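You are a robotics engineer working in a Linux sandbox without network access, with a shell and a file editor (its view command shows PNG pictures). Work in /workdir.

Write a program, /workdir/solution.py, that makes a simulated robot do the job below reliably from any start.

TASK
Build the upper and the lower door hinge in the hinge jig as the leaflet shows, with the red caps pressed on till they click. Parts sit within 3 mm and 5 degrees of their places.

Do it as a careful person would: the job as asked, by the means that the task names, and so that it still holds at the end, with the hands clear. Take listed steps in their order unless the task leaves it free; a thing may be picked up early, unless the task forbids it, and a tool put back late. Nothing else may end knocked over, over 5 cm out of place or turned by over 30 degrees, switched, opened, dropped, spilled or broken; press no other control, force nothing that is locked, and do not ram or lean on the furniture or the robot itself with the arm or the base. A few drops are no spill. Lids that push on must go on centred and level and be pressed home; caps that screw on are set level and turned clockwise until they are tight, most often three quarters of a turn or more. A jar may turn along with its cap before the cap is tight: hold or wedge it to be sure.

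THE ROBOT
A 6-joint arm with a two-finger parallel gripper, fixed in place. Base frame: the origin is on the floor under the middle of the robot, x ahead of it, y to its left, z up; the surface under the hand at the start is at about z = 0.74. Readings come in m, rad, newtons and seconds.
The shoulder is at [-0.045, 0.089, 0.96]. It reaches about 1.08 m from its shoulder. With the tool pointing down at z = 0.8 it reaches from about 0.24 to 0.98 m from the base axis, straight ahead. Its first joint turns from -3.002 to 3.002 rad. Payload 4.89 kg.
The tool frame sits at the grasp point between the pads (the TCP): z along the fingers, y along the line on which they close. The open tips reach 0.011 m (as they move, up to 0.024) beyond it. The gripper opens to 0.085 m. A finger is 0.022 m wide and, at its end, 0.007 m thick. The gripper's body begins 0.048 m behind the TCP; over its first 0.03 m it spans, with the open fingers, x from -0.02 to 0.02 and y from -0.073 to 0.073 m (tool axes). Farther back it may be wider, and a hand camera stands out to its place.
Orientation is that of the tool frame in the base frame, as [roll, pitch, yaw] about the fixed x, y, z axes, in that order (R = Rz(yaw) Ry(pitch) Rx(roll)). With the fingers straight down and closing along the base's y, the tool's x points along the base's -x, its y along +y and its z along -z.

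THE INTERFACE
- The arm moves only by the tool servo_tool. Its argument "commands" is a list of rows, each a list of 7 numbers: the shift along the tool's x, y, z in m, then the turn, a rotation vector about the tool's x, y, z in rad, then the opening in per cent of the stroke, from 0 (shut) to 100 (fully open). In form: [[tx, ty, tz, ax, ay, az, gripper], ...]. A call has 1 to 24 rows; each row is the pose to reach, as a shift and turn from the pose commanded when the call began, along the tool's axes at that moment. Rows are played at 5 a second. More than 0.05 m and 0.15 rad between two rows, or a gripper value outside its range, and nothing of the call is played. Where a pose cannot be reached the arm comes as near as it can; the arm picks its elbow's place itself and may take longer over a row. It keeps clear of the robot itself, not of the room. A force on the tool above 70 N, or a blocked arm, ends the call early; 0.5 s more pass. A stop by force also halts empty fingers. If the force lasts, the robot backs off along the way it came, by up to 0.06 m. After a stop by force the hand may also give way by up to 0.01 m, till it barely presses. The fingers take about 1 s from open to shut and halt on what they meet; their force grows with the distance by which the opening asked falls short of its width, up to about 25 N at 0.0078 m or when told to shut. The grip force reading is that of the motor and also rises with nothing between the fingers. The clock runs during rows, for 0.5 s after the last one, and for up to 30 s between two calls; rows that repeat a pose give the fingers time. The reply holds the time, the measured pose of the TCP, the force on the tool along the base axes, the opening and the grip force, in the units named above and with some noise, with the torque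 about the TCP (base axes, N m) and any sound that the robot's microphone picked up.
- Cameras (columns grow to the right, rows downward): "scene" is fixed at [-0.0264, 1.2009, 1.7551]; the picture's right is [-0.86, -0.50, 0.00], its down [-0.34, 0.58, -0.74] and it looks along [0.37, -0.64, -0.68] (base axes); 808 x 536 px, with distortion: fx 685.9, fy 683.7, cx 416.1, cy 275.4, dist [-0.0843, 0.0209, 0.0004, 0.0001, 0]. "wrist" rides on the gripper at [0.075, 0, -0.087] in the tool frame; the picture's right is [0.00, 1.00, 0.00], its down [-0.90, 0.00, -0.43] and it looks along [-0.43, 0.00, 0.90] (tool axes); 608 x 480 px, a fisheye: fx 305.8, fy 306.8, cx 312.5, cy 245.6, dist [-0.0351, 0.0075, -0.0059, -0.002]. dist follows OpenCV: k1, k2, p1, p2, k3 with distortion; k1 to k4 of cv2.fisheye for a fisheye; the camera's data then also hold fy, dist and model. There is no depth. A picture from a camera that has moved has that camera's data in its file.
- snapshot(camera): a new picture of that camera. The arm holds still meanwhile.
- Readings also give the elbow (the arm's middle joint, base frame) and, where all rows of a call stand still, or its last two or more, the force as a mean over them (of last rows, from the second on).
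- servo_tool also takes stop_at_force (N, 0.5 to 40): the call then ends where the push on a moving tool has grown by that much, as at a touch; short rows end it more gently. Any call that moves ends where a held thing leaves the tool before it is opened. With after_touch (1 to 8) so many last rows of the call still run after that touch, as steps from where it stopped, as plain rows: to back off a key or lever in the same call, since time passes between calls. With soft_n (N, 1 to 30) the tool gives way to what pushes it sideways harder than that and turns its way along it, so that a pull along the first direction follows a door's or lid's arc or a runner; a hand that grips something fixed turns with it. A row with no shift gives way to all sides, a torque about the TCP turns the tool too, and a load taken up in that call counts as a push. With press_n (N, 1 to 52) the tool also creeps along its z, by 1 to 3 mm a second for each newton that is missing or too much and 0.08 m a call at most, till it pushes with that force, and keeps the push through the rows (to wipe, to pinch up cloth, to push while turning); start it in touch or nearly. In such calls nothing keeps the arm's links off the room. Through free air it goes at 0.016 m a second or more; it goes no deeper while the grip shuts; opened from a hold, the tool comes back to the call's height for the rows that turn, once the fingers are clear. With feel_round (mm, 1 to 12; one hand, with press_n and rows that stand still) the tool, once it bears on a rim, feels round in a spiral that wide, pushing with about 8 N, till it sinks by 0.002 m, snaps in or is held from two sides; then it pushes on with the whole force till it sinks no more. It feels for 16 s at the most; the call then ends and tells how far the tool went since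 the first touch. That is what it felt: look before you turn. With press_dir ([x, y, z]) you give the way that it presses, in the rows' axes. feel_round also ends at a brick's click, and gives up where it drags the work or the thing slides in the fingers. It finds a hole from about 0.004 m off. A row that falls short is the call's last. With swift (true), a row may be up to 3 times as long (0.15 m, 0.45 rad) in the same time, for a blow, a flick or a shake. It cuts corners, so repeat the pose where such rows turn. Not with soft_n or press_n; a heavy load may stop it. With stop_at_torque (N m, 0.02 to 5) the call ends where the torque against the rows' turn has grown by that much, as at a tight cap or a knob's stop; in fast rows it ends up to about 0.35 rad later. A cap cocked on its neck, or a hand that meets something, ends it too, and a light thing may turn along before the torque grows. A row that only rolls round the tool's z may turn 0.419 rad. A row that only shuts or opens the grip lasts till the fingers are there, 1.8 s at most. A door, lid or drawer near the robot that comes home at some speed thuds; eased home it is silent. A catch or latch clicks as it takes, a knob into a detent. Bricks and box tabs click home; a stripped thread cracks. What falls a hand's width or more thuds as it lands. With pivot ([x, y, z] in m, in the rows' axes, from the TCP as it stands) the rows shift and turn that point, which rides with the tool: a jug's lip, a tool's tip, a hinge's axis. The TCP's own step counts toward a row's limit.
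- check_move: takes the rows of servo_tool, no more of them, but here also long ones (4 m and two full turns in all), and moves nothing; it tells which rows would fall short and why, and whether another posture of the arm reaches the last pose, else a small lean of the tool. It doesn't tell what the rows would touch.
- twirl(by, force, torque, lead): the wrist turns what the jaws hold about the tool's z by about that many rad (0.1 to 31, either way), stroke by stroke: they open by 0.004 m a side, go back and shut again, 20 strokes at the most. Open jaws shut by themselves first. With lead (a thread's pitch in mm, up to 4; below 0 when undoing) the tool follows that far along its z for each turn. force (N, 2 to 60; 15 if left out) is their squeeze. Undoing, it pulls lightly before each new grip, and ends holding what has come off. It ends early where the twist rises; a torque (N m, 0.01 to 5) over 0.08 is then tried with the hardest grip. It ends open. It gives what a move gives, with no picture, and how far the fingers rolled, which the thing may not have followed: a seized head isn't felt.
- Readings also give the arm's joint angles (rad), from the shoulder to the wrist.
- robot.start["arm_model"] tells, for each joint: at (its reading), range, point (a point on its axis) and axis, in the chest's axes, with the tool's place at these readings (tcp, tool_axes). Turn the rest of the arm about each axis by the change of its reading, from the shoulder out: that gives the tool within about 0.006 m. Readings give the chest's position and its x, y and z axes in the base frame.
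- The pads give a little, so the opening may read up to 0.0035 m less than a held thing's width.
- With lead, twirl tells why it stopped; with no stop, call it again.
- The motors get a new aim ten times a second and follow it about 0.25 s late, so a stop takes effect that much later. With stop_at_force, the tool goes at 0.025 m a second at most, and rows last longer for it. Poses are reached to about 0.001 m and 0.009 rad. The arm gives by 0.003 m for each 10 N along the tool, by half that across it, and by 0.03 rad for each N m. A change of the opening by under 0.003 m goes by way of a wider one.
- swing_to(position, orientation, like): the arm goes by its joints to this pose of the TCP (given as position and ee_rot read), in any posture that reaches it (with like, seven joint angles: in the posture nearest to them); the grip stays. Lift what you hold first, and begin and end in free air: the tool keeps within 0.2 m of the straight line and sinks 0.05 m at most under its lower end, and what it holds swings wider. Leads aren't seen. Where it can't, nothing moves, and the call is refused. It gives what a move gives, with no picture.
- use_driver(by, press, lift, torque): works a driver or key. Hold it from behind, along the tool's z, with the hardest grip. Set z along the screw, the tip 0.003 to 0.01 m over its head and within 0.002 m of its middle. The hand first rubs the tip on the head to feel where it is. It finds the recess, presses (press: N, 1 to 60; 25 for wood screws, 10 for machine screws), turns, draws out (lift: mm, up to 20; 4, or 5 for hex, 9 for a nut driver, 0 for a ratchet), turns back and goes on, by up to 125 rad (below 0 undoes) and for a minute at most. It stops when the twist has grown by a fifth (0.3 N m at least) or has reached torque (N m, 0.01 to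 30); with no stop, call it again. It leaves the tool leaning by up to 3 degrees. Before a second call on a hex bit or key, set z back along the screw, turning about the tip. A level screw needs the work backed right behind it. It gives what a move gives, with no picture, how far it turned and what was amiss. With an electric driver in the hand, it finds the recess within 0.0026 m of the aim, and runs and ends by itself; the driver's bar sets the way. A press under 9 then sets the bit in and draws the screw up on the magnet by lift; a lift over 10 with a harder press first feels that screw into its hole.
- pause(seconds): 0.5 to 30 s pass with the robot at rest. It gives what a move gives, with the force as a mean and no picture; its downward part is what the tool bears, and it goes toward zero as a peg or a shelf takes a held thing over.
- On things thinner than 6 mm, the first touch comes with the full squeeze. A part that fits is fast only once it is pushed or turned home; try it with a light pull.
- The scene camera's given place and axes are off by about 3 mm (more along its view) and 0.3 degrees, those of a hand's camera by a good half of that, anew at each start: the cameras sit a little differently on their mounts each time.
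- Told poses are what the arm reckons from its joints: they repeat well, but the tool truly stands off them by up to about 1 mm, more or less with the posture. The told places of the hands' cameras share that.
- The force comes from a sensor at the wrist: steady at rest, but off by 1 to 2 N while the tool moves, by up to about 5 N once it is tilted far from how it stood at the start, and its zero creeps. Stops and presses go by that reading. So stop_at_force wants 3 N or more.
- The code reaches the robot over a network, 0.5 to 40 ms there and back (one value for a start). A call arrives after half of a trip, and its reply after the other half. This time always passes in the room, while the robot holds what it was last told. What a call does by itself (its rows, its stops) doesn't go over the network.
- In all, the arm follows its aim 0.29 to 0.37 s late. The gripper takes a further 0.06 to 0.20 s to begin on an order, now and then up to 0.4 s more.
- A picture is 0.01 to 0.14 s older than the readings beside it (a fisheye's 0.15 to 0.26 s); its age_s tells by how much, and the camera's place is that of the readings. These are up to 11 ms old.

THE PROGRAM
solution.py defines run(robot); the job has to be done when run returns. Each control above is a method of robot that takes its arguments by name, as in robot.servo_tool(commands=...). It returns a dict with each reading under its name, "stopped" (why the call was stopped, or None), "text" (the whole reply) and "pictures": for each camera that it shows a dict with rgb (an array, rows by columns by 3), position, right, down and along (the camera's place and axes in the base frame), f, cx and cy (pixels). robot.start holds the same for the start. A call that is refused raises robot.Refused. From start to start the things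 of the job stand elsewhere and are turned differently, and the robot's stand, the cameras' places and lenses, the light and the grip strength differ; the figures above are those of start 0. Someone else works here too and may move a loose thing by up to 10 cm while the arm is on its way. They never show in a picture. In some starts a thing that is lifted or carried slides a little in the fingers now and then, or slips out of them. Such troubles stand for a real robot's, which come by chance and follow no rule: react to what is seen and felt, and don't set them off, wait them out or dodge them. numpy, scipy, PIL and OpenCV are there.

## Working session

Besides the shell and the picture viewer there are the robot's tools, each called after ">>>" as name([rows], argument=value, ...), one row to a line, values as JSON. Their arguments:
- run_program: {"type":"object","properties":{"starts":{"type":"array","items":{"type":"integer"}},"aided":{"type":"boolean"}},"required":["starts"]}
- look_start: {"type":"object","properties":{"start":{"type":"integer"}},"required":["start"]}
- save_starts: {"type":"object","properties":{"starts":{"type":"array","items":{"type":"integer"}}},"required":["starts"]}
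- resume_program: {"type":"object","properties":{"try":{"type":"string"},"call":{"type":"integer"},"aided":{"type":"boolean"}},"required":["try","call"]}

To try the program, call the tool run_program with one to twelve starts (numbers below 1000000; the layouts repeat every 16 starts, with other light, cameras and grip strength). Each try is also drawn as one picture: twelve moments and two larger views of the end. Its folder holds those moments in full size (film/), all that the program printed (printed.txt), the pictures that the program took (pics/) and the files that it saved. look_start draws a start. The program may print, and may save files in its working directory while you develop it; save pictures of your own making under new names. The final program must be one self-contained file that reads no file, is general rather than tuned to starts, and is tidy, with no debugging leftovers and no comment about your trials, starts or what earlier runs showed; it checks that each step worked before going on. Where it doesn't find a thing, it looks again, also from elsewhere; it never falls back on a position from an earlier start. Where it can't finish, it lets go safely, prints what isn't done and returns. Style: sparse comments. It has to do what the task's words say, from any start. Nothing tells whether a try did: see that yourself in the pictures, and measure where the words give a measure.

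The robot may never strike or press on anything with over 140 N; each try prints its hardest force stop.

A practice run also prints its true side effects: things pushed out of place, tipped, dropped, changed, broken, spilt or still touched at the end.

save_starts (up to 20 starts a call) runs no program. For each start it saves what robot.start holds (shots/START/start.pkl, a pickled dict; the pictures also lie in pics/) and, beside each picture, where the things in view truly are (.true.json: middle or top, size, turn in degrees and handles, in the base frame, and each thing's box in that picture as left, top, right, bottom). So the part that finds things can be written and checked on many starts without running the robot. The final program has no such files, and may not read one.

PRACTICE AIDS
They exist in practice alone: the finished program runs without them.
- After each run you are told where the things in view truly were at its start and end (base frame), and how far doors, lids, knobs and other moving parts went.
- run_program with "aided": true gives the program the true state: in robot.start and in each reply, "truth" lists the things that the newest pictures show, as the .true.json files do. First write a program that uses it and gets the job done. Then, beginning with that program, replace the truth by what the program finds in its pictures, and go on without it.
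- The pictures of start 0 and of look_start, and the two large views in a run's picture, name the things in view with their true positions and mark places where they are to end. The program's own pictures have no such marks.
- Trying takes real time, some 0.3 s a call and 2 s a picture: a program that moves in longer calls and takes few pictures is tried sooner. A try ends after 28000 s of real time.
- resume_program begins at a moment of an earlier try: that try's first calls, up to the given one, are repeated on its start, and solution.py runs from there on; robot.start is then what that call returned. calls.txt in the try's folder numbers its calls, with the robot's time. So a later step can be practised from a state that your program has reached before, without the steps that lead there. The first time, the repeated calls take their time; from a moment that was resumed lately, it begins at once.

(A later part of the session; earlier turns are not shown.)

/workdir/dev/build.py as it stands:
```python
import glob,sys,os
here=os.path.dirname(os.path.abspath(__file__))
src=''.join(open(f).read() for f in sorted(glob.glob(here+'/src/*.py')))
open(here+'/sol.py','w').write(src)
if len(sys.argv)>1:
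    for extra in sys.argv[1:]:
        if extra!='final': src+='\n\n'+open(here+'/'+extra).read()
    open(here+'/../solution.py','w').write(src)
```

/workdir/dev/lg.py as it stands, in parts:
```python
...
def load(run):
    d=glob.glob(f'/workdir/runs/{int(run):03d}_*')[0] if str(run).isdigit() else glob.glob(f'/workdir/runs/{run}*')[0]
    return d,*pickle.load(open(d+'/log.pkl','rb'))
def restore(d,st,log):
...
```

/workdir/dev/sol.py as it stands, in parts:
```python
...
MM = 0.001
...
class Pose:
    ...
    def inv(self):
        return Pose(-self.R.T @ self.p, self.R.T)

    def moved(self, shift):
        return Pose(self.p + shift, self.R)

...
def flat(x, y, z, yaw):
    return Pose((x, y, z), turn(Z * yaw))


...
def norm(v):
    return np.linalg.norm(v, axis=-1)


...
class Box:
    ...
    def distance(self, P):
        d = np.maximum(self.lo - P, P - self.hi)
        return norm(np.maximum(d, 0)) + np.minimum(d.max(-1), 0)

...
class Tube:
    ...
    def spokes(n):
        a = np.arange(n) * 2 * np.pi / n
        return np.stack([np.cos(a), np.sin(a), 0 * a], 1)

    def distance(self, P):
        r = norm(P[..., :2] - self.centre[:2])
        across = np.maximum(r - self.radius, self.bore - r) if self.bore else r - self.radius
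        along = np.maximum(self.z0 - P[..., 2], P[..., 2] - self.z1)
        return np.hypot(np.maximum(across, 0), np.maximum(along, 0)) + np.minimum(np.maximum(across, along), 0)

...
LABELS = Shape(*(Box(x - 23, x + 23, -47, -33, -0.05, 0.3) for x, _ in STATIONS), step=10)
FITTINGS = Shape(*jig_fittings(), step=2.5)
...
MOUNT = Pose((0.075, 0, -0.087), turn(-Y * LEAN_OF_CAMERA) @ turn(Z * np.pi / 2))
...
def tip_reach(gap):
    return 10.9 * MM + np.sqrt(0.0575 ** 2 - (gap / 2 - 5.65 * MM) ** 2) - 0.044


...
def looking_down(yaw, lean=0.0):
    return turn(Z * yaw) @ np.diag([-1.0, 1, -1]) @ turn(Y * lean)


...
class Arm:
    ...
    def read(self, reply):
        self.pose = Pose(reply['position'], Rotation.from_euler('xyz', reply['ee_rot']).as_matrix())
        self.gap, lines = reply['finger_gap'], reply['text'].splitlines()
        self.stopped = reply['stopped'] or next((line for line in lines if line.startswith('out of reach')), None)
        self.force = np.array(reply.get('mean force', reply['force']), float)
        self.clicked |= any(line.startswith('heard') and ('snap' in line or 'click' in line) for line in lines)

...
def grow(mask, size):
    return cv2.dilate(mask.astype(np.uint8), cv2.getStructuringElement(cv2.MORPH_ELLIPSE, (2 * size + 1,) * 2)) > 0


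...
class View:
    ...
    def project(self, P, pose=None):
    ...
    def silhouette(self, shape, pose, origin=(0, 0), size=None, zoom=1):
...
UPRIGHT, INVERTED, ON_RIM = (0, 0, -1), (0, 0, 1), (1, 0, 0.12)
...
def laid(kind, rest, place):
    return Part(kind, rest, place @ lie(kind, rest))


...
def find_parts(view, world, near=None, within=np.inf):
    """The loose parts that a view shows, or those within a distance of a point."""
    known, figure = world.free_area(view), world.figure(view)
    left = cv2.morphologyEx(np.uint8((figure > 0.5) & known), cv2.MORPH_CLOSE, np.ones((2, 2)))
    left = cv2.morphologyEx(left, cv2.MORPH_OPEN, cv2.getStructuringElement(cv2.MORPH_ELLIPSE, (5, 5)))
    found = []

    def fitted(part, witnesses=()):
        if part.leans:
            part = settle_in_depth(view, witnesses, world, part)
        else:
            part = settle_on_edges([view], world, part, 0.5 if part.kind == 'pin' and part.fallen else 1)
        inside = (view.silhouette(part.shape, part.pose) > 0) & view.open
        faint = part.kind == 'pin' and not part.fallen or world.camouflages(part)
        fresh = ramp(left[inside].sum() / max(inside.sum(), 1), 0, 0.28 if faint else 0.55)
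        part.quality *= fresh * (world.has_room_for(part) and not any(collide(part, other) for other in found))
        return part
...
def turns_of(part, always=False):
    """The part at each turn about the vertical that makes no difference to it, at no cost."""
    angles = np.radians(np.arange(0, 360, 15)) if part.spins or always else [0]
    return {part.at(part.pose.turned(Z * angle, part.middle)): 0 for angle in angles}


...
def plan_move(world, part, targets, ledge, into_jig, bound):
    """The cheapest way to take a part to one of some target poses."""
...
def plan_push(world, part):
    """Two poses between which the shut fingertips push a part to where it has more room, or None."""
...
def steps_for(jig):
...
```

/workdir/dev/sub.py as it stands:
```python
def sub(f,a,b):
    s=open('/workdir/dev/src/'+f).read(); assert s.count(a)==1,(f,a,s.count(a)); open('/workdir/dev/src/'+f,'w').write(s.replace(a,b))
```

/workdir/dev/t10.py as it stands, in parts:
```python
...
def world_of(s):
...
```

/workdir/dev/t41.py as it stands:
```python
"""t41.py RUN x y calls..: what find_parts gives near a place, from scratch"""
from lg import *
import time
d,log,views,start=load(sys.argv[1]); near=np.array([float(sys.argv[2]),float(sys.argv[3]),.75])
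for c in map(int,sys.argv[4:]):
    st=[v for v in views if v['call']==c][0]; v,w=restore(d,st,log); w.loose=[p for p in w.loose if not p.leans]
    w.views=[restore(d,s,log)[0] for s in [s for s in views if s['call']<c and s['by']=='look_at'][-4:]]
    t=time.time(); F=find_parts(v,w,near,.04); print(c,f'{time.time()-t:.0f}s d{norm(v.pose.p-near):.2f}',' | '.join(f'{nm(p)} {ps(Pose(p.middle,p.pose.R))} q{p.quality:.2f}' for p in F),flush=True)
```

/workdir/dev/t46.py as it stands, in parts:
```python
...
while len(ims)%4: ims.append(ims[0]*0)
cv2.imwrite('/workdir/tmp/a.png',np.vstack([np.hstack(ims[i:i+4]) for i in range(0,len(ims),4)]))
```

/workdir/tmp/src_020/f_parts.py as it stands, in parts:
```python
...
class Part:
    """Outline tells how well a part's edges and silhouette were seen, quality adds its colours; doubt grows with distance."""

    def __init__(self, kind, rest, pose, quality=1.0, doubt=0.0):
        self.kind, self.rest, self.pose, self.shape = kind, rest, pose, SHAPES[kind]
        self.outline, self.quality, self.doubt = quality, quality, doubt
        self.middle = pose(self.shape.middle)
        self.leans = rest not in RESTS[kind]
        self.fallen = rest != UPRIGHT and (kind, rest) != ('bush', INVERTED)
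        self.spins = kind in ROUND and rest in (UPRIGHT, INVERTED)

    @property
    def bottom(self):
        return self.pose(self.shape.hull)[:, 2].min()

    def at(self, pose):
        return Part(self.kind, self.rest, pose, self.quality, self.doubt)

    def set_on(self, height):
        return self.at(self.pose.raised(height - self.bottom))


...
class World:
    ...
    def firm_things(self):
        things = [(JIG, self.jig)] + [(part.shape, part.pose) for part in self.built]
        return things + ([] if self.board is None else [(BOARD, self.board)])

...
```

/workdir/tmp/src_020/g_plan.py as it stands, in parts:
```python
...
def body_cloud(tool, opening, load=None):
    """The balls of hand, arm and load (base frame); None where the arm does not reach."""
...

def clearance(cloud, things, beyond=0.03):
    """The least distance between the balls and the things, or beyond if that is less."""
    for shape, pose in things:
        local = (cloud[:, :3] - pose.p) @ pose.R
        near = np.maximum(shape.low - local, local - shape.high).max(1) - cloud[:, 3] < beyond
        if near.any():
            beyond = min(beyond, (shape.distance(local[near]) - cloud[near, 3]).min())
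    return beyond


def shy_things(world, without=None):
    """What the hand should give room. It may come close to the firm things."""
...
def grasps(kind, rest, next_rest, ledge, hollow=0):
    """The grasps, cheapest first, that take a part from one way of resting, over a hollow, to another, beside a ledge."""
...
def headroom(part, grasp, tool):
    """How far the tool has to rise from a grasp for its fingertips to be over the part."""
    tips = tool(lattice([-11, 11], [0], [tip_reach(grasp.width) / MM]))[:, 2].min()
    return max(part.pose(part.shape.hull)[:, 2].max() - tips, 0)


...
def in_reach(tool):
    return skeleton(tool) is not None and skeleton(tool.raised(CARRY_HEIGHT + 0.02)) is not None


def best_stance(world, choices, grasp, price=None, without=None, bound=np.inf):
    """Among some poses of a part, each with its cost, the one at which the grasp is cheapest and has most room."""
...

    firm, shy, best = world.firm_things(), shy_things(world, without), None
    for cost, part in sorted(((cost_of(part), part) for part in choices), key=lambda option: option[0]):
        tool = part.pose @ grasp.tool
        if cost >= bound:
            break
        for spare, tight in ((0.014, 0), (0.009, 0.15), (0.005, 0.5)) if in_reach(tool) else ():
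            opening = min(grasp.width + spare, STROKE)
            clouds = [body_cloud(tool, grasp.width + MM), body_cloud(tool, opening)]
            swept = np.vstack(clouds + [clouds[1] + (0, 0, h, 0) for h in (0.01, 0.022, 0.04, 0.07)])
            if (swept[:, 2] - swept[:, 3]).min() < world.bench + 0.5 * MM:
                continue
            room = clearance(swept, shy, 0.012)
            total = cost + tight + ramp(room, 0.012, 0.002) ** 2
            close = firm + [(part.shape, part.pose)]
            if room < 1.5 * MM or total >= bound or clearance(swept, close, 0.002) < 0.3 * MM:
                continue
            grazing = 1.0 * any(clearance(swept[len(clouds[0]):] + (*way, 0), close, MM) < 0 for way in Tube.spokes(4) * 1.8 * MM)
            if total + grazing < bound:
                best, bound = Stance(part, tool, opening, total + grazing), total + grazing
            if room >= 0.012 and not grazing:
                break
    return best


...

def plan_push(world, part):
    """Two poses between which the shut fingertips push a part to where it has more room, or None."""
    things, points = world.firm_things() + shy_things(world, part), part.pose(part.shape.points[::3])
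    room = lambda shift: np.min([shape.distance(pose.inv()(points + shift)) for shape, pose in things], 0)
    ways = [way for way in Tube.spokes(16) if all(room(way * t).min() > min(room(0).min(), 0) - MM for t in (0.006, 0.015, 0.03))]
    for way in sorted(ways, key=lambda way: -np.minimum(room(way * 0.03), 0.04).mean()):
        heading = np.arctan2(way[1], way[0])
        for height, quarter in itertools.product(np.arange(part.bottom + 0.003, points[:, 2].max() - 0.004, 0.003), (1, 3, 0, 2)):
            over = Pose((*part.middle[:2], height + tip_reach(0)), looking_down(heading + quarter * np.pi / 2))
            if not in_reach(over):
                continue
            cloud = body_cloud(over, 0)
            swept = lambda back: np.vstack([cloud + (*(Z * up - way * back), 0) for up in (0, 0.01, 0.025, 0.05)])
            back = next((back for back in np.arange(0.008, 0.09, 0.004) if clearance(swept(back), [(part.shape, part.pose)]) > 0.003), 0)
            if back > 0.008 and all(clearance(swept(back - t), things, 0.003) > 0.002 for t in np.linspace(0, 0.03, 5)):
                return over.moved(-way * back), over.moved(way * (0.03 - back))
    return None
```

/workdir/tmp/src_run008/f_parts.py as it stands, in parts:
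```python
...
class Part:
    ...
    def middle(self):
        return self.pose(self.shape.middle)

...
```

```bash
cd /workdir/dev; python build.py final; N=8 python sm.py 24; grep -h -A4 "take plan.* w24 " ../runs/024_*/printed.txt | grep -v DONE | grep -v "^--" | sed 's/pick.* gap/gap/' | cut -c12-90 | paste - - - - | sed 's/  */ /g' | cut -c1-260
```

```text
## 024_start69 14 done [252   460s] cpu 72 rss 260

## 024_start113 14 done [270   519s] cpu 71 rss 262
   2 short bra [ 61 126s] take plan SPOT
   2 short bra [ 67 137s] work_on NOT YET <10.0s>
   2 short bra [ 79 162s] in hand [-0.9 0. 3.3] 0.5deg q1 ERR [-0.3 0.6 2.1] tilt 2 yaw -0
   3 long brac [ 97 203s] in hand [-1.6 0. 5.5] 2.4deg q1 ERR [-0.1 0.4 1.1] tilt 2 yaw 0
   3 long brac [100 211s] lower short -4.7 off [ 0.5 -0.3] f[ 0.1 -0.7 -1.4]
   3 long brac [106 222s] inspect perched False
   7 long leaf [166 332s] lower short 4.6 off [-0.4 0.2] f[ 1.1 0.2 -4.1]
   7 long leaf [167 340s] STOP row 3: it sank and bears again, or is held from two sides; the commanded pose is now the measured o [0.2147, -0.7487, 0
## 024_start116 14 done [268   509s] cpu 70 rss 256
   7 long leaf [143 288s] TROUBLE in take it is no longer where it was
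   7 long leaf The leaf of the lower hinge needs another go: it is no longer where it was.
   7 long leaf [148 299s] look_round
   7 long leaf [148 299s] recover RECOVERED
## 024_start151 14 done [249   463s] cpu 64 rss 261

] take plan c0.56 w24 gap 23.3 	] in hand [-0.1 0. 0.2] -0.0deg q1 ERR [ 0.6 -0.2 0.3] tilt 0	] lower short -1.3 off [ 0.2 -0.6] f[ 0.4 -0.3 0.3] 	] find_in_jig top bush upper: [ 0. -0.2 -0.3] seated ERR [-0.2 0.4 0.5] tilt
] take plan c0.55 w24 gap 23.3 	] in hand [0.1 0. 0.2] -0.1deg q1 ERR [0.1 0.1 0.2] tilt 0	] lower short -0.8 off [-0.2 -0. ] f[0. 0.3 0.6] 	] find_in_jig top bush lower: [-0.2 0.1 -0.3] seated ERR [ 0.1 -0. 0.4] tilt
] take plan c0.56 w24 gap 23.9 	] in hand [0.1 0. 0.3] 0.0deg q1 ERR [-0.2 -0.3 0.9] tilt 0	] lower short -0.2 off [0.4 0.1] f[ 0.5 -1.5 -0.1] 	] find_in_jig top bush upper: [-0.1 0. 0.1] seated ERR [-0.2 -0.1 0.6] tilt
] take plan c0.56 w24 gap 23.6 	] in hand [-0.1 0. 0.1] -0.0deg q1 ERR [ 0.5 -0.1 1.1] tilt 0	] lower short 0.4 off [-0.2 -0. ] f[ 0.2 -1.2 0. ] 	] find_in_jig top bush lower: [-0.1 -0.1 -0.4] seated ERR [ 0.1 -0.1 0.7] tilt
] take plan c0.55 w24 gap 22.8 	] in hand [0.1 0. 0.3] -0.1deg q1 ERR [-0.7 -0.1 0.3] tilt 0	] lower short -1.5 off [-0.2 0.3] f[ 0.2 -0.2 0.8] 	] find_in_jig top bush upper: [-0.1 0. -0.5] seated ERR [-0. -0.3 0.2] tilt
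] take plan c0.55 w24 gap 23.7 	] in hand [0. 0. 0.1] -0.1deg q1 ERR [-0.1 0.2 0.4] tilt 0	] lower short -1.7 off [ 0.2 -0.3] f[0.2 0.1 1. ] 	] find_in_jig top bush lower: [-0. -0.3 0.1] seated ERR [ 0.1 -0.3 0.1] tilt
] take plan c0.59 w24 gap 23.9 	] in hand [-0.1 0. 0.2] -0.0deg q1 ERR [ 0.3 -0. 0.4] tilt -1	] lower short -1.5 off [-0.2 -0.2] f[-0.6 0.1 0.7] 	] find_in_jig top bush upper: [-0.2 -0.1 -0.2] seated ERR [ 0.3 -0.2 0.5] tilt
] take plan c0.55 w24 gap 22.9 	] in hand [0.1 0. 0.3] 0.0deg q1 ERR [ 0.8 -0. 0.1] tilt -1	] lower short -1.3 off [ 0.3 -0.4] f[-0.4 0. 0.7] 	] find_in_jig top bush lower: [-0.1 -0.2 -0.5] seated ERR [ 0.6 -0.2 0.4] tilt
```

```bash
cd /workdir/dev; rm -rf ../tmp/src_024; cp -r src ../tmp/src_024; python build.py spy.py chaos.py
```

```text
(no output)
```

>>> run_program(starts=[161,163,164,168,172,175], aided=true)

```text
start 161: the program ran to its end; ended at 857 s after 410 calls; force stops 0; side effects: none; picture: runs/025_start161/film.png
truly, at the start (base frame, m): hinge pin middle [0.612, -0.405, 0.777], turned 45.0 degrees; short hinge bracket middle [0.174, -1.015, 0.76], turned -2.0 degrees; short hinge leaf middle [0.143, -0.593, 0.758], turned 139.0 degrees; flanged bush middle [0.347, -0.38, 0.748], turned -24.0 degrees; flanged bush middle [0.434, -0.492, 0.758], turned -135.0 degrees; nylon washer middle [0.554, -0.464, 0.761], turned -135.0 degrees; hinge pin middle [0.501, -0.703, 0.777], turned -67.0 degrees; long hinge bracket middle [-0.057, -0.938, 0.76], turned 24.0 degrees; long hinge leaf middle [0.055, -0.801, 0.758], turned 3.0 degrees; flanged bush middle [0.411, -0.804, 0.748], turned 96.0 degrees; flanged bush middle [0.398, -0.529, 0.758], turned -135.0 degrees; nylon washer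 middle [0.517, -0.501, 0.761], turned -135.0 degrees; red locking cap middle [0.694, -0.57, 0.748], turned 129.0 degrees; red locking cap middle [0.5, -0.312, 0.748], turned -18.0 degrees; blue tilt wedge middle [0.67, -0.264, 0.79], turned -135.0 degrees; peg board middle [0.499, -0.52, 0.753], turned -135.0 degrees
truly, at the end (base frame, m): short hinge bracket middle [0.343, -0.64, 0.78], turned -135.0 degrees; short hinge leaf middle [0.322, -0.64, 0.802], turned 135.0 degrees; nylon washer middle [0.237, -0.724, 0.816], turned 180.0 degrees; long hinge bracket middle [0.255, -0.742, 0.78], turned -135.0 degrees; long hinge leaf middle [0.219, -0.743, 0.802], turned 135.0 degrees; nylon washer middle [0.333, -0.63, 0.816], turned 150.0 degrees; red locking cap middle [0.237, -0.725, 0.827], turned 120.0 degrees; red locking cap middle [0.332, -0.629, 0.827], turned -48.0 degrees; leaflet middle [0.496, -0.933, 0.873], turned -130.0 degrees; peg board middle [0.499, -0.52, 0.753], turned -135.0 degrees

start 163: the program ran to its end; ended at 578 s after 300 calls; force stops 0; side effects: none; picture: runs/025_start163/film.png
truly, at the start (base frame, m): hinge pin middle [0.5, 0.38, 0.777], turned -154.0 degrees; short hinge bracket middle [0.618, -0.089, 0.76], turned -97.0 degrees; short hinge leaf middle [0.476, 0.15, 0.758], turned -164.0 degrees; flanged bush middle [0.501, 0.241, 0.748], turned -35.0 degrees; flanged bush middle [0.617, 0.426, 0.758], turned -85.0 degrees; nylon washer middle [0.673, 0.535, 0.761], turned -85.0 degrees; hinge pin middle [0.736, 0.305, 0.748], turned 9.0 degrees; long hinge bracket middle [0.722, -0.183, 0.76], turned -15.0 degrees; long hinge leaf middle [0.49, -0.122, 0.758], turned 57.0 degrees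; flanged bush middle [0.552, 0.073, 0.748], turned 76.0 degrees; flanged bush middle [0.621, 0.375, 0.758], turned -85.0 degrees; nylon washer middle [0.677, 0.483, 0.761], turned -85.0 degrees; red locking cap middle [0.953, 0.378, 0.748], turned 94.0 degrees; red locking cap middle [0.773, 0.21, 0.748], turned -157.0 degrees
truly, at the end (base frame, m): short hinge bracket middle [0.645, 0.24, 0.78], turned -90.0 degrees; short hinge leaf middle [0.63, 0.225, 0.802], turned 180.0 degrees; nylon washer middle [0.629, 0.105, 0.816], turned -120.0 degrees; long hinge bracket middle [0.655, 0.105, 0.78], turned -90.0 degrees; long hinge leaf middle [0.63, 0.08, 0.802], turned 180.0 degrees; nylon washer middle [0.63, 0.24, 0.816], turned -106.0 degrees; red locking cap middle [0.63, 0.105, 0.827], turned 109.0 degrees; red locking cap middle [0.63, 0.24, 0.827], turned -157.0 degrees; leaflet middle [0.927, 0.093, 0.873], turned -82.0 degrees; peg board middle [0.679, 0.457, 0.753], turned -85.0 degrees

start 164: the program ran to its end; ended at 1159 s after 484 calls; force stops 0; side effects: none; picture: runs/025_start164/film.png
truly, at the start (base frame, m): hinge pin middle [0.541, 0.422, 0.777], turned 46.0 degrees; short hinge bracket middle [0.543, 0.017, 0.76], turned 103.0 degrees; short hinge leaf middle [0.772, 0.302, 0.758], turned 48.0 degrees; flanged bush middle [0.602, 0.698, 0.758], turned 143.0 degrees; flanged bush middle [0.611, 0.564, 0.758], turned -89.0 degrees; nylon washer middle [0.675, 0.669, 0.761], turned -89.0 degrees; hinge pin middle [0.673, 0.749, 0.777], turned -57.0 degrees; long hinge bracket middle [0.55, -0.117, 0.76], turned 95.0 degrees; long hinge leaf middle [0.471, 0.278, 0.758], turned -38.0 degrees; flanged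 bush middle [0.473, 0.511, 0.748], turned 21.0 degrees; flanged bush middle [0.611, 0.513, 0.758], turned -89.0 degrees; nylon washer middle [0.675, 0.617, 0.761], turned -89.0 degrees; red locking cap middle [0.75, 0.623, 0.758], turned 109.0 degrees; red locking cap middle [0.515, 0.582, 0.748], turned -49.0 degrees
truly, at the end (base frame, m): hinge pin middle [0.63, 0.255, 0.791], turned -177.0 degrees; short hinge bracket middle [0.645, 0.39, 0.78], turned -90.0 degrees; short hinge leaf middle [0.63, 0.375, 0.802], turned -180.0 degrees; flanged bush middle [0.63, 0.255, 0.806], turned -119.0 degrees; nylon washer middle [0.63, 0.39, 0.816], turned -105.0 degrees; hinge pin middle [0.63, 0.39, 0.791], turned -72.0 degrees; long hinge bracket middle [0.655, 0.254, 0.78], turned -90.0 degrees; long hinge leaf middle [0.63, 0.23, 0.802], turned -179.0 degrees; nylon washer middle [0.642, 0.426, 0.756], turned 152.0 degrees; red locking cap middle [0.75, 0.623, 0.758], turned 109.0 degrees; red locking cap middle [0.515, 0.582, 0.748], turned -49.0 degrees; peg board middle [0.675, 0.591, 0.753], turned -89.0 degrees; leaflet middle [0.946, 0.242, 0.873], turned -97.0 degrees

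start 168: the program ran to its end; ended at 1051 s after 513 calls; force stops 0; side effects: none; picture: runs/025_start168/film.png
truly, at the start (base frame, m): hinge pin middle [0.87, 0.143, 0.777], turned -175.0 degrees; short hinge bracket middle [0.871, -0.113, 0.76], turned -37.0 degrees; short hinge leaf middle [0.827, -0.226, 0.758], turned 176.0 degrees; flanged bush middle [0.757, 0.485, 0.748], turned -147.0 degrees; flanged bush middle [0.705, 0.309, 0.758], turned -90.0 degrees; nylon washer middle [0.77, 0.413, 0.761], turned -90.0 degrees; hinge pin middle [0.866, 0.245, 0.787], turned 16.0 degrees; long hinge bracket middle [0.808, -0.397, 0.76], turned -36.0 degrees; long hinge leaf middle [0.582, -0.388, 0.758], turned -24.0 degrees; flanged bush middle [0.559, 0.231, 0.748], turned 172.0 degrees; flanged bush middle [0.705, 0.257, 0.758], turned -90.0 degrees; nylon washer middle [0.77, 0.361, 0.761], turned -90.0 degrees; red locking cap middle [0.627, 0.235, 0.748], turned 99.0 degrees; red locking cap middle [0.609, 0.126, 0.748], turned 19.0 degrees; peg board middle [0.77, 0.335, 0.753], turned -90.0 degrees; blue tilt wedge middle [0.71, 0.637, 0.79], turned -90.0 degrees
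truly, at the end (base frame, m): hinge pin middle [0.73, 0.005, 0.791], turned -9.0 degrees; short hinge bracket middle [0.745, 0.14, 0.78], turned -90.0 degrees; short hinge leaf middle [0.731, 0.125, 0.802], turned -180.0 degrees; flanged bush middle [0.73, 0.005, 0.788], turned -178.0 degrees; flanged bush middle [0.731, 0.005, 0.806], turned -127.0 degrees; nylon washer middle [0.692, 0.017, 0.756], turned 134.0 degrees; hinge pin middle [0.73, 0.14, 0.791], turned 16.0 degrees; long hinge bracket middle [0.756, 0.005, 0.78], turned -90.0 degrees; long hinge leaf middle [0.731, -0.02, 0.802], turned 179.0 degrees; flanged bush middle [0.73, 0.14, 0.806], turned -108.0 degrees; nylon washer middle [0.73, 0.14, 0.816], turned -106.0 degrees; red locking cap middle [0.627, 0.235, 0.748], turned 99.0 degrees; red locking cap middle [0.604, 0.147, 0.748], turned 28.0 degrees; peg board middle [0.77, 0.335, 0.753], turned -90.0 degrees

start 172: the program ran to its end; ended at 864 s after 421 calls; force stops 0; side effects: none; picture: runs/025_start172/film.png
truly, at the start (base frame, m): hinge pin middle [0.406, 0.549, 0.777], turned 167.0 degrees; short hinge bracket middle [0.635, -0.111, 0.76], turned -23.0 degrees; short hinge leaf middle [0.715, -0.016, 0.758], turned 34.0 degrees; flanged bush middle [0.847, 0.382, 0.748], turned -137.0 degrees; flanged bush middle [0.578, 0.458, 0.758], turned -91.0 degrees; nylon washer middle [0.645, 0.561, 0.761], turned -91.0 degrees; hinge pin middle [0.687, 0.478, 0.787], turned -44.0 degrees; long hinge bracket middle [0.421, 0.012, 0.76], turned -109.0 degrees; long hinge leaf middle [0.608, -0.237, 0.758], turned 66.0 degrees; flanged bush middle [0.442, 0.236, 0.748], turned 1.0 degrees; flanged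 bush middle [0.577, 0.406, 0.758], turned -91.0 degrees; nylon washer middle [0.644, 0.509, 0.761], turned -91.0 degrees; red locking cap middle [0.444, 0.461, 0.748], turned -26.0 degrees; red locking cap middle [0.738, 0.33, 0.748], turned 166.0 degrees
truly, at the end (base frame, m): short hinge bracket middle [0.595, 0.29, 0.78], turned -90.0 degrees; short hinge leaf middle [0.581, 0.275, 0.802], turned -180.0 degrees; nylon washer middle [0.58, 0.155, 0.816], turned -120.0 degrees; long hinge bracket middle [0.605, 0.154, 0.78], turned -90.0 degrees; long hinge leaf middle [0.58, 0.13, 0.802], turned 179.0 degrees; nylon washer middle [0.58, 0.29, 0.816], turned -96.0 degrees; red locking cap middle [0.58, 0.29, 0.827], turned -41.0 degrees; red locking cap middle [0.58, 0.155, 0.827], turned 151.0 degrees; peg board middle [0.644, 0.483, 0.753], turned -91.0 degrees; leaflet middle [0.893, 0.086, 0.873], turned -97.0 degrees

start 175: the program ran to its end; ended at 610 s after 309 calls; force stops 0; side effects: none; picture: runs/025_start175/film.png
truly, at the start (base frame, m): hinge pin middle [0.855, 0.036, 0.787], turned -78.0 degrees; short hinge bracket middle [0.53, -0.499, 0.76], turned 157.0 degrees; short hinge leaf middle [0.594, -0.667, 0.758], turned 137.0 degrees; flanged bush middle [0.585, -0.105, 0.748], turned -160.0 degrees; flanged bush middle [0.788, -0.068, 0.758], turned -135.0 degrees; nylon washer middle [0.907, -0.04, 0.761], turned -135.0 degrees; hinge pin middle [0.873, -0.147, 0.787], turned -157.0 degrees; long hinge bracket middle [0.257, -0.324, 0.76], turned -139.0 degrees; long hinge leaf middle [0.404, -0.351, 0.758], turned 163.0 degrees; flanged bush middle [0.819, 0.005, 0.758], turned -83.0 degrees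; flanged bush middle [0.751, -0.104, 0.758], turned -135.0 degrees; nylon washer middle [0.87, -0.077, 0.761], turned -135.0 degrees; red locking cap middle [0.835, -0.261, 0.748], turned 61.0 degrees; red locking cap middle [1.014, -0.183, 0.748], turned -160.0 degrees
truly, at the end (base frame, m): short hinge bracket middle [0.697, -0.215, 0.78], turned -136.0 degrees; short hinge leaf middle [0.675, -0.216, 0.802], turned 135.0 degrees; flanged bush middle [0.686, -0.205, 0.806], turned -153.0 degrees; nylon washer middle [0.59, -0.3, 0.816], turned -165.0 degrees; long hinge bracket middle [0.609, -0.318, 0.78], turned -135.0 degrees; long hinge leaf middle [0.573, -0.319, 0.802], turned 135.0 degrees; flanged bush middle [0.59, -0.3, 0.806], turned -153.0 degrees; nylon washer middle [0.686, -0.205, 0.816], turned -105.0 degrees; red locking cap middle [0.686, -0.205, 0.827], turned 91.0 degrees; red locking cap middle [0.591, -0.3, 0.827], turned 169.0 degrees; leaflet middle [0.884, -0.47, 0.873], turned -130.0 degrees; peg board middle [0.852, -0.095, 0.753], turned -135.0 degrees
```

```bash
cd /workdir/dev; python build.py final; for d in ../runs/025_*; do echo ${d##*/} drops $(grep -c "CHAOS drop" $d/printed.txt) done $(grep -c "=== DONE" $d/printed.txt) $(grep -h "Both hinges\|Stopped\|All parts\|Traceback" $d/printed.txt | cut -c1-150) $(grep -h " cpu " $d/printed.txt); done
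```

```text
025_start161 drops 3 done 14 Both hinges are built. [410 857s] cpu 179 rss 306
025_start163 drops 1 done 14 Both hinges are built. [300 578s] cpu 73 rss 261
025_start164 drops 3 done 11 Stopped: at the washer of the lower hinge, the hand cannot get at it. Not done: washer of the lower hinge, cap of the upper hinge, cap of the lower hi [484 1159s] cpu 320 rss 271
025_start168 drops 5 done 11 Stopped: at the washer of the lower hinge, it is nowhere to be seen. Not done: washer of the lower hinge, cap of the upper hinge, cap of the lower hin [513 1051s] cpu 265 rss 317
025_start172 drops 4 done 14 Both hinges are built. [421 864s] cpu 176 rss 317
025_start175 drops 2 done 14 Both hinges are built. [309 610s] cpu 108 rss 265
```

```bash
cd /workdir/dev; for s in 164 168; do echo "## $s"; awk '/CHAOS drop washer/{f=1} f' ../runs/025_start$s/printed.txt | grep -v "needs another\|find_board\|find_leaflet\|^ *$" | cut -c1-170 | head -24; done; python - <<'E'
import glob,cv2,numpy as np
ims=[]
for s in (164,168):
    d=f'/workdir/runs/025_start{s}'
    from lg import *
    d,log,views,start=load(f'025_start{s}')
    st=[v for v in views if v['by']=='look_at']
    tgt=np.array({164:(.642,.426,.756),168:(.692,.017,.756)}[s])
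    st=sorted(st[-30:],key=lambda v:norm(Pose(*v['tool'])(MOUNT.p)-tgt))[:3]
    for x in st:
        v,w=restore(d,x,log); u=v.project(tgt).astype(int); im=np.pad(v.rgb,((100,100),(100,100),(0,0)))[u[1]+30:u[1]+170,u[0]+30:u[0]+170]
        im=cv2.resize(np.ascontiguousarray(im),None,fx=2,fy=2,interpolation=cv2.INTER_CUBIC); cv2.putText(im,f"{s}:{x['call']}",(4,16),0,.5,(255,255,0)); ims.append(im)
    print((w.jig.inv()(tgt)*1e3).round())
cv2.imwrite('/workdir/tmp/a.png',np.vstack([np.hstack(ims[:3]),np.hstack(ims[3:])])[...,::-1])
E
```

```text
## 164
[252   505s] CHAOS drop washer near jig xy [-67.   0. 113.]
[254   508s] TROUBLE in confirm_load it slipped from the fingers
[258   515s] find_in_jig washer upper: None ERR [ 12.5  36.  -59.5] tilt 180 
[258   515s] inspect perched False 
[262   524s] look_round washer/0 (641.7,426.0,755.7) y-0.0 t0.0 q0.81 
[262   524s] recover RECOVERED 
[264   527s] seek washer/0 (641.7,425.8,755.6) y0.0 t0.0 q0.78 ERR [0.3 0.2 0.4] tilt 180 <5.2s>
[264   527s] plan_transfer NO PLAN <6.1s>
[264   527s] plan_push None 
[264   527s] make_room False 
[264   527s] TROUBLE in work_on the hand cannot get at it
[268   544s] find_in_jig washer upper: None ERR [ 12.5  36.  -59.5] tilt 180 
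[268   544s] inspect perched False 
[272   551s] look_round washer/0 (642.3,425.9,755.7) y0.0 t0.0 q0.82 
[272   551s] recover RECOVERED 
[276   560s] seek washer/0 (642.4,425.7,755.6) y0.0 t0.0 q0.78 ERR [-0.4  0.3  0.4] tilt 180 <5.3s>
[276   560s] plan_transfer NO PLAN <5.8s>
[276   560s] plan_push None 
[276   560s] make_room False 
[276   560s] TROUBLE in work_on the hand cannot get at it
[280   577s] find_in_jig washer upper: None ERR [ 12.5  36.  -59.5] tilt 180 
[280   577s] inspect perched False 
[284   584s] look_round washer/0 (642.4,425.7,755.6) y0.0 t0.0 q0.78 <4.2s>
[284   584s] recover RECOVERED <4.9s>
## 168
[370   773s] CHAOS drop washer near jig xy [ 68.  -0. 113.]
[372   776s] TROUBLE in confirm_load it slipped from the fingers
[376   784s] find_in_jig washer lower: None ERR [-38.3  11.7 -60.3] tilt 180 
[376   784s] inspect perched False 
[380   790s] look_round  
[380   790s] recover RECOVERED 
[392   810s] survey cap/0 cap/0 <5.7s>
[404   832s] survey cap/0 cap/0 <5.9s>
[404   832s] TROUBLE in seek it is nowhere to be seen
[408   846s] find_in_jig washer lower: None ERR [-38.3  11.7 -60.3] tilt 180 
[408   846s] inspect perched False 
[412   853s] look_round  
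[412   853s] recover RECOVERED 
[425   870s] survey cap/0 cap/0 <3.8s>
[437   894s] survey cap/0 cap/0 <2.1s>
[437   894s] TROUBLE in seek it is nowhere to be seen
[441   902s] find_in_jig washer lower: None ERR [-38.3  11.7 -60.3] tilt 180 
[441   902s] inspect perched False 
[445   910s] look_round  <4.6s>
[445   910s] recover RECOVERED <5.2s>
[457   933s] survey cap/0 cap/0 <7.6s>
[469   958s] survey cap/0 cap/0 <8.0s>
[469   958s] TROUBLE in seek it is nowhere to be seen
[473   973s] find_in_jig washer lower: None ERR [-38.3  11.7 -60.3] tilt 180 
[-104.   13.    2.]
[ 56. -38.   1.]
```

View /workdir/tmp/a.png

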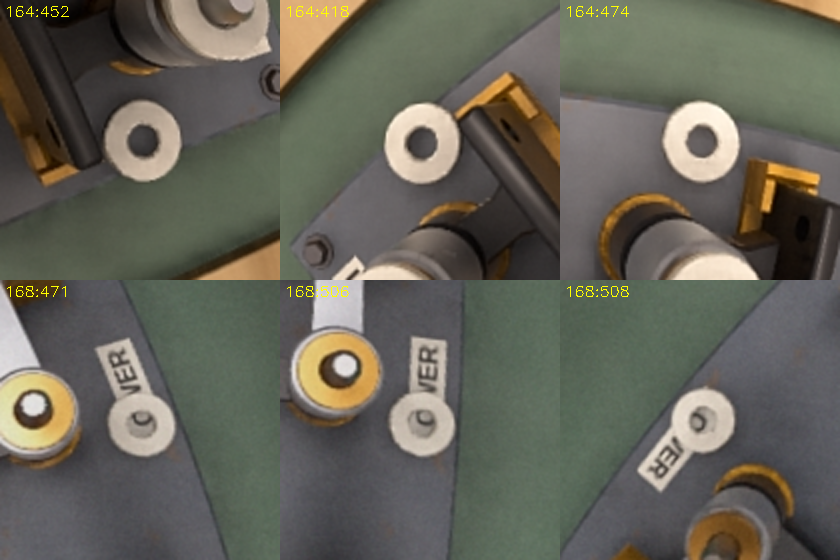

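```bash
cd /workdir/dev; python - <<'E'
from sub import sub
sub('f_parts.py',"""cv2.getStructuringElement(cv2.MORPH_ELLIPSE, (5, 5)))
    found = []
""","""cv2.getStructuringElement(cv2.MORPH_ELLIPSE, (5, 5)))
    if world.astray:
        left[grow(view.silhouette(LABELS, world.jig), 2) & grow(left, 10) & (figure > 0.5) & view.open] = 1
    found = []
""")
E
python build.py; python t41.py 025_start168 .692 .017 374 376 378 380 382 384 386 388 390 392 406 408 410 412 471 506 508; python t41.py 017_start116 .595 .260 173 175 185 187 203 205
cat > t47.py <<'E'
"""nooks: share of places on the jig where a flat part has no grasp / no push"""
from t10 import *
from multiprocessing import Pool
import sol
W,_=world_of(4); S=list(steps_for(W.jig)); W.loose=[]
def one(a):
    n,rest,x,y=a; st=S[n]; W.built=[s.goal for s in S[:n]]
    p=laid(st.goal.kind,rest,W.jig@flat(x*MM,y*MM,0,0)); W.loose=[p]
    if min(sh.distance(po.inv()(p.pose(p.shape.points))).min() for sh,po in [(FITTINGS,W.jig)]+[(b.shape,b.pose) for b in W.built])<0: return None
    t=turns_of(laid(p.kind,p.rest,Pose((.5,0,.74))),True)
    pl=plan_move(W,p,t,0,False,np.inf)
    if pl and pl.pick.cost<=3: return 'G' if pl.pick.cost<1 else 'g'
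    return 'p' if plan_push(W,p) else 'g' if pl else '#'
if __name__=='__main__':
  for n,rest in ((10,UPRIGHT),(12,UPRIGHT),(4,UPRIGHT)):
    xs,ys=np.arange(-104,175,12),np.arange(85,-52,-12)
    with Pool(2) as P: R=P.map(one,[(n,rest,x,y) for y in ys for x in xs],4)
    print(S[n].name,{k:R.count(k) for k in 'Ggp#'})
    if n==10 or len(sys.argv)>1:
      for i in range(len(ys)): print(''.join({None:' ','G':'.'}.get(r,r) for r in R[i*len(xs):(i+1)*len(xs)]))
E
time python t47.py
```

```text
374 0s d0.25 washer/0 (692.2,18.0,756.5) yaw 0.0 tilt 0.0 q0.75
376 0s d0.26 washer/0 (692.5,17.6,756.5) yaw 0.0 tilt 0.0 q0.61
378 0s d0.24 washer/0 (692.4,17.9,756.5) yaw -0.0 tilt 0.0 q0.68
380 0s d0.25 washer/0 (692.1,18.1,756.5) yaw 0.0 tilt 0.0 q0.86
382 0s d0.48 
384 0s d0.48 
386 0s d0.33 
388 0s d0.46 
390 0s d0.42 
392 0s d0.26 
406 0s d0.25 washer/0 (691.9,17.6,756.5) yaw 0.0 tilt 0.0 q0.76
408 4s d0.26 washer/0 (692.5,17.7,756.5) yaw 0.0 tilt 0.0 q0.64
410 3s d0.28 washer/0 (692.5,17.5,756.6) yaw 0.0 tilt 0.0 q0.67
412 0s d0.26 washer/0 (692.4,17.4,756.5) yaw 0.0 tilt 0.0 q0.79
471 0s d0.25 washer/0 (692.0,17.7,756.5) yaw 0.0 tilt 0.0 q0.74
506 0s d0.25 washer/0 (692.2,17.9,756.5) yaw 0.0 tilt 0.0 q0.75
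508 3s d0.26 washer/0 (692.5,18.0,756.5) yaw -0.0 tilt 0.0 q0.64
173 18s d0.26 pin/1 (594.4,260.0,761.6) yaw -6.4 tilt 95.5 q0.67
175 1s d0.25 
185 2s d0.27 pin/1 (594.1,259.7,761.8) yaw -5.9 tilt 95.2 q0.53
187 6s d0.27 
203 4s d0.26 pin/L (592.3,267.5,774.9) yaw -3.4 tilt 104.1 q0.54
205 0s d0.34 
washer of the upper hinge {'G': 123, 'g': 2, 'p': 0, '#': 38}
........................
...........        .....
       ....        #....
       #...        #g...
         ..#######   ...
         ..#######    ..
##       ...#   ##    ..
g#       ....    #    ..
.#       ...#    #    ..
..# #    ....# ###    ..
...##    ......###    ..
........................
cap of the upper hinge {'G': 143, 'g': 2, 'p': 0, '#': 24}
Still running in the background as job /tmp/bash_jobs.1000/5452b0595fdc (pid 30847).
```

```bash
cd /workdir/dev; kill -- -$(cat /tmp/bash_jobs.1000/5452b0595fdc/pid) 2>/dev/null; cat /tmp/bash_jobs.1000/5452b0595fdc/stdout | tail -3; python - <<'E'
from sub import sub
s=open('src/g_plan.py').read()
i=s.index('def plan_push(')
s=s[:i]+'''def ways_out(part, things):
    """The shifts that a part has room for, those that leave it the most room first."""
    points = part.pose(part.shape.points[::3])
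    room = lambda shift: np.min([shape.distance(pose.inv()(points + shift)) for shape, pose in things], 0)
    ways = [way for way in Tube.spokes(16) * 0.03 if all(room(way * t).min() > min(room(0).min(), 0) - MM for t in (0.2, 0.5, 1))]
    return sorted(ways, key=lambda way: -np.minimum(room(way), 0.04).mean())


def pushes(part, way):
    """Tool poses that have the shut fingertips just behind a part."""
    for height, quarter in itertools.product(np.arange(part.bottom + 0.003, part.top - 0.004, 0.003), (1, 3, 0, 2)):
        over = Pose((*part.middle[:2], height + tip_reach(0)), looking_down(np.arctan2(way[1], way[0]) + quarter * np.pi / 2))
        cloud = body_cloud(over, 0)
        for back in np.arange(0.4, 3, 0.13) if cloud is not None else ():
            if clearance(column(cloud - (*way * back, 0)), [(part.shape, part.pose)]) > 0.003:
                yield over.moved(-way * back)
                break


def drags(part):
    """Tool poses that have the shut fingertips on top of a small part."""
    top = np.array([*part.middle[:2], part.top])
    for lean, yaw in itertools.product((0, 0.3, -0.3, 0.55, -0.55), np.radians(np.arange(0, 360, 15))):
        R = looking_down(yaw, lean)
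        yield Pose(top - R @ (-0.011 * np.sign(lean), 0, tip_reach(0)), R)


def plan_shove(world, part):
    """Where the shut fingertips start, the shift by which they move a part to more room, and whether they drag it; or None."""
    things = world.firm_things() + shy_things(world, part)
    fits = lambda tool, shift: clearance(column(body_cloud(tool, 0) + (*shift, 0)), things, 0.003) > 0.0015
    free = lambda tools: (tool for tool in tools if in_reach(tool) and fits(tool, Z * 0))
    ways = ways_out(part, things)
    options = itertools.chain(((tool, way, False) for way in ways for tool in free(pushes(part, way))),
                              ((tool, way, True) for way, tool in itertools.product(ways, free(drags(part)))))
    return next(((tool, way, drag) for tool, way, drag in options if all(fits(tool, way * t) for t in (1, 0.75, 0.5, 0.25))), None)
'''
open('src/g_plan.py','w').write(s)
sub('g_plan.py','''def clearance(cloud, things''','''def column(cloud):
    """The room that the balls take up on their way down."""
    return np.vstack([cloud + (0, 0, height, 0) for height in (0, 0.01, 0.022, 0.04, 0.07)])


def clearance(cloud, things''')
sub('g_plan.py','''            clouds = [body_cloud(tool, grasp.width + MM), body_cloud(tool, opening)]
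            swept = np.vstack(clouds + [clouds[1] + (0, 0, h, 0) for h in (0.01, 0.022, 0.04, 0.07)])
''','''            coming = column(body_cloud(tool, opening))
            swept = np.vstack([body_cloud(tool, grasp.width + MM), coming])
''')
sub('g_plan.py',"clearance(swept[len(clouds[0]):] + (*way, 0), close, MM)","clearance(coming + (*way, 0), close, MM)")
sub('g_plan.py',"return max(part.pose(part.shape.hull)[:, 2].max() - tips, 0)","return max(part.top - tips, 0)")
sub('g_plan.py','''    """Tool poses that have the shut fingertips on top of a small part."""''','''    """Tool poses that have the shut fingertips on top of a part."""''')
sub('f_parts.py','''    def at(self, pose):
        return Part(''','''    @property
    def top(self):
        return self.pose(self.shape.hull)[:, 2].max()

    def at(self, pose):
        return Part(''')
E
python build.py; python - <<'E'
from t1 import *
for l in (.3,-.3):
    R=looking_down(0,l); print(l,(R@np.array([.011,0,0]))[2],(R@np.array([-.011,0,0]))[2])
E
cat > t47.py <<'E'
"""nooks: share of places on the jig where a flat part has no grasp / no push"""
from t10 import *
from multiprocessing import Pool
cv2.setNumThreads(1)
W,_=world_of(4); S=list(steps_for(W.jig)); W.loose=[]
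def one(a):
    n,rest,x,y=a; st=S[n]; W.built=[s.goal for s in S[:n]]
    p=laid(st.goal.kind,rest,W.jig@flat(x*MM,y*MM,0,0)); W.loose=[p]
    if min(sh.distance(po.inv()(p.pose(p.shape.points))).min() for sh,po in [(FITTINGS,W.jig)]+[(b.shape,b.pose) for b in W.built])<0: return ' '
    picks=turns_of(p); c=np.inf
    for g in grasps(p.kind,p.rest,p.rest,0,0):
        s=best_stance(W,picks,g,without=p)
        if s: c=min(c,s.cost)
        if c<1: return '.'
    if c<=3: return 'g'
    sh=plan_shove(W,p)
    return ('d' if sh[2] else 'p') if sh else '#'
if __name__=='__main__':
  for n in map(int,sys.argv[1:]):
    xs,ys=np.arange(-104,140,12),np.arange(49,-40,-12)
    with Pool(2) as P: R=P.map(one,[(n,UPRIGHT,x,y) for y in ys for x in xs],4)
    print(S[n].name,{k:R.count(k) for k in '.gpd#'})
    for i in range(len(ys)): print(''.join(R[i*len(xs):(i+1)*len(xs)]))
E
time OMP_NUM_THREADS=1 OPENBLAS_NUM_THREADS=1 timeout 500 python t47.py 10
```

```text
...##    ......###    ..
........................
cap of the upper hinge {'G': 143, 'g': 2, 'p': 0, '#': 24}
0.3 0.003250722273274735 -0.003250722273274735
-0.3 -0.003250722273274735 0.003250722273274735
washer of the upper hinge {'.': 33, 'g': 2, 'p': 0, 'd': 10, '#': 27}
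       #...        dg
         ..d######   
         ..dd#####   
d#       ...#   ##   
g#       ....    #   
.#       ...#    #   
..# #    ....# ###   
...dd    ......ddd   
real	1m17.826s
user	2m30.122s
sys	0m0.083s
```

```bash
cd /workdir/dev; sed -i 's/p.pose(p.shape.points))).min() for sh,po in \[(FITTINGS,W.jig)\]/np.vstack([p.pose(p.shape.points)+Z*k*MM for k in (1,2.5)]))).min() for sh,po in [(FITTINGS,W.jig)]/' t47.py; python - <<'E'
from t47 import *
for n,x,y in ((10,40,37),(10,40,25),(10,100,25),(10,-104,13),(10,88,-23),(10,-20,49)):
    W.built=[s.goal for s in S[:n]]; p=laid('washer',UPRIGHT,W.jig@flat(x*MM,y*MM,0,0)); W.loose=[p]
    things=W.firm_things()+shy_things(W,p); ways=ways_out(p,things)
    c=[clearance(column(body_cloud(t,0)),things,.01) for t in drags(p) if in_reach(t)]
    print(x,y,len(ways),np.sort(c)[-4:].round(4),len(c))
E
OMP_NUM_THREADS=1 OPENBLAS_NUM_THREADS=1 timeout 500 python t47.py 10 12
```

```text
40 37 16 [0.0004 0.0004 0.0005 0.0008] 115
40 25 16 [0.0018 0.0018 0.0026 0.0026] 115
100 25 10 [-0.0015 -0.0013 -0.0013 -0.0006] 112
-104 13 16 [0.004 0.004 0.004 0.004] 114
88 -23 12 [-0.0029 -0.0029 -0.0026 -0.0026] 113
-20 49 12 [0.0006 0.0006 0.0009 0.0009] 114
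washer of the upper hinge {'.': 32, 'g': 2, 'p': 0, 'd': 10, '#': 13}
       #...        dg
         ..d#   ##   
         ..dd   ##   
d        ...#    #   
g        ...     #   
.        ...#    #   
..       ....   ##   
...dd    ......ddd   
cap of the upper hinge {'.': 45, 'g': 1, 'p': 0, 'd': 5, '#': 11}
       d...        ..
        ...gd   ##   
         ...d   ##   
d#       ...#    #   
.        ....    #   
.        ....    #   
..       .....  ##   
....d   ..........   
```

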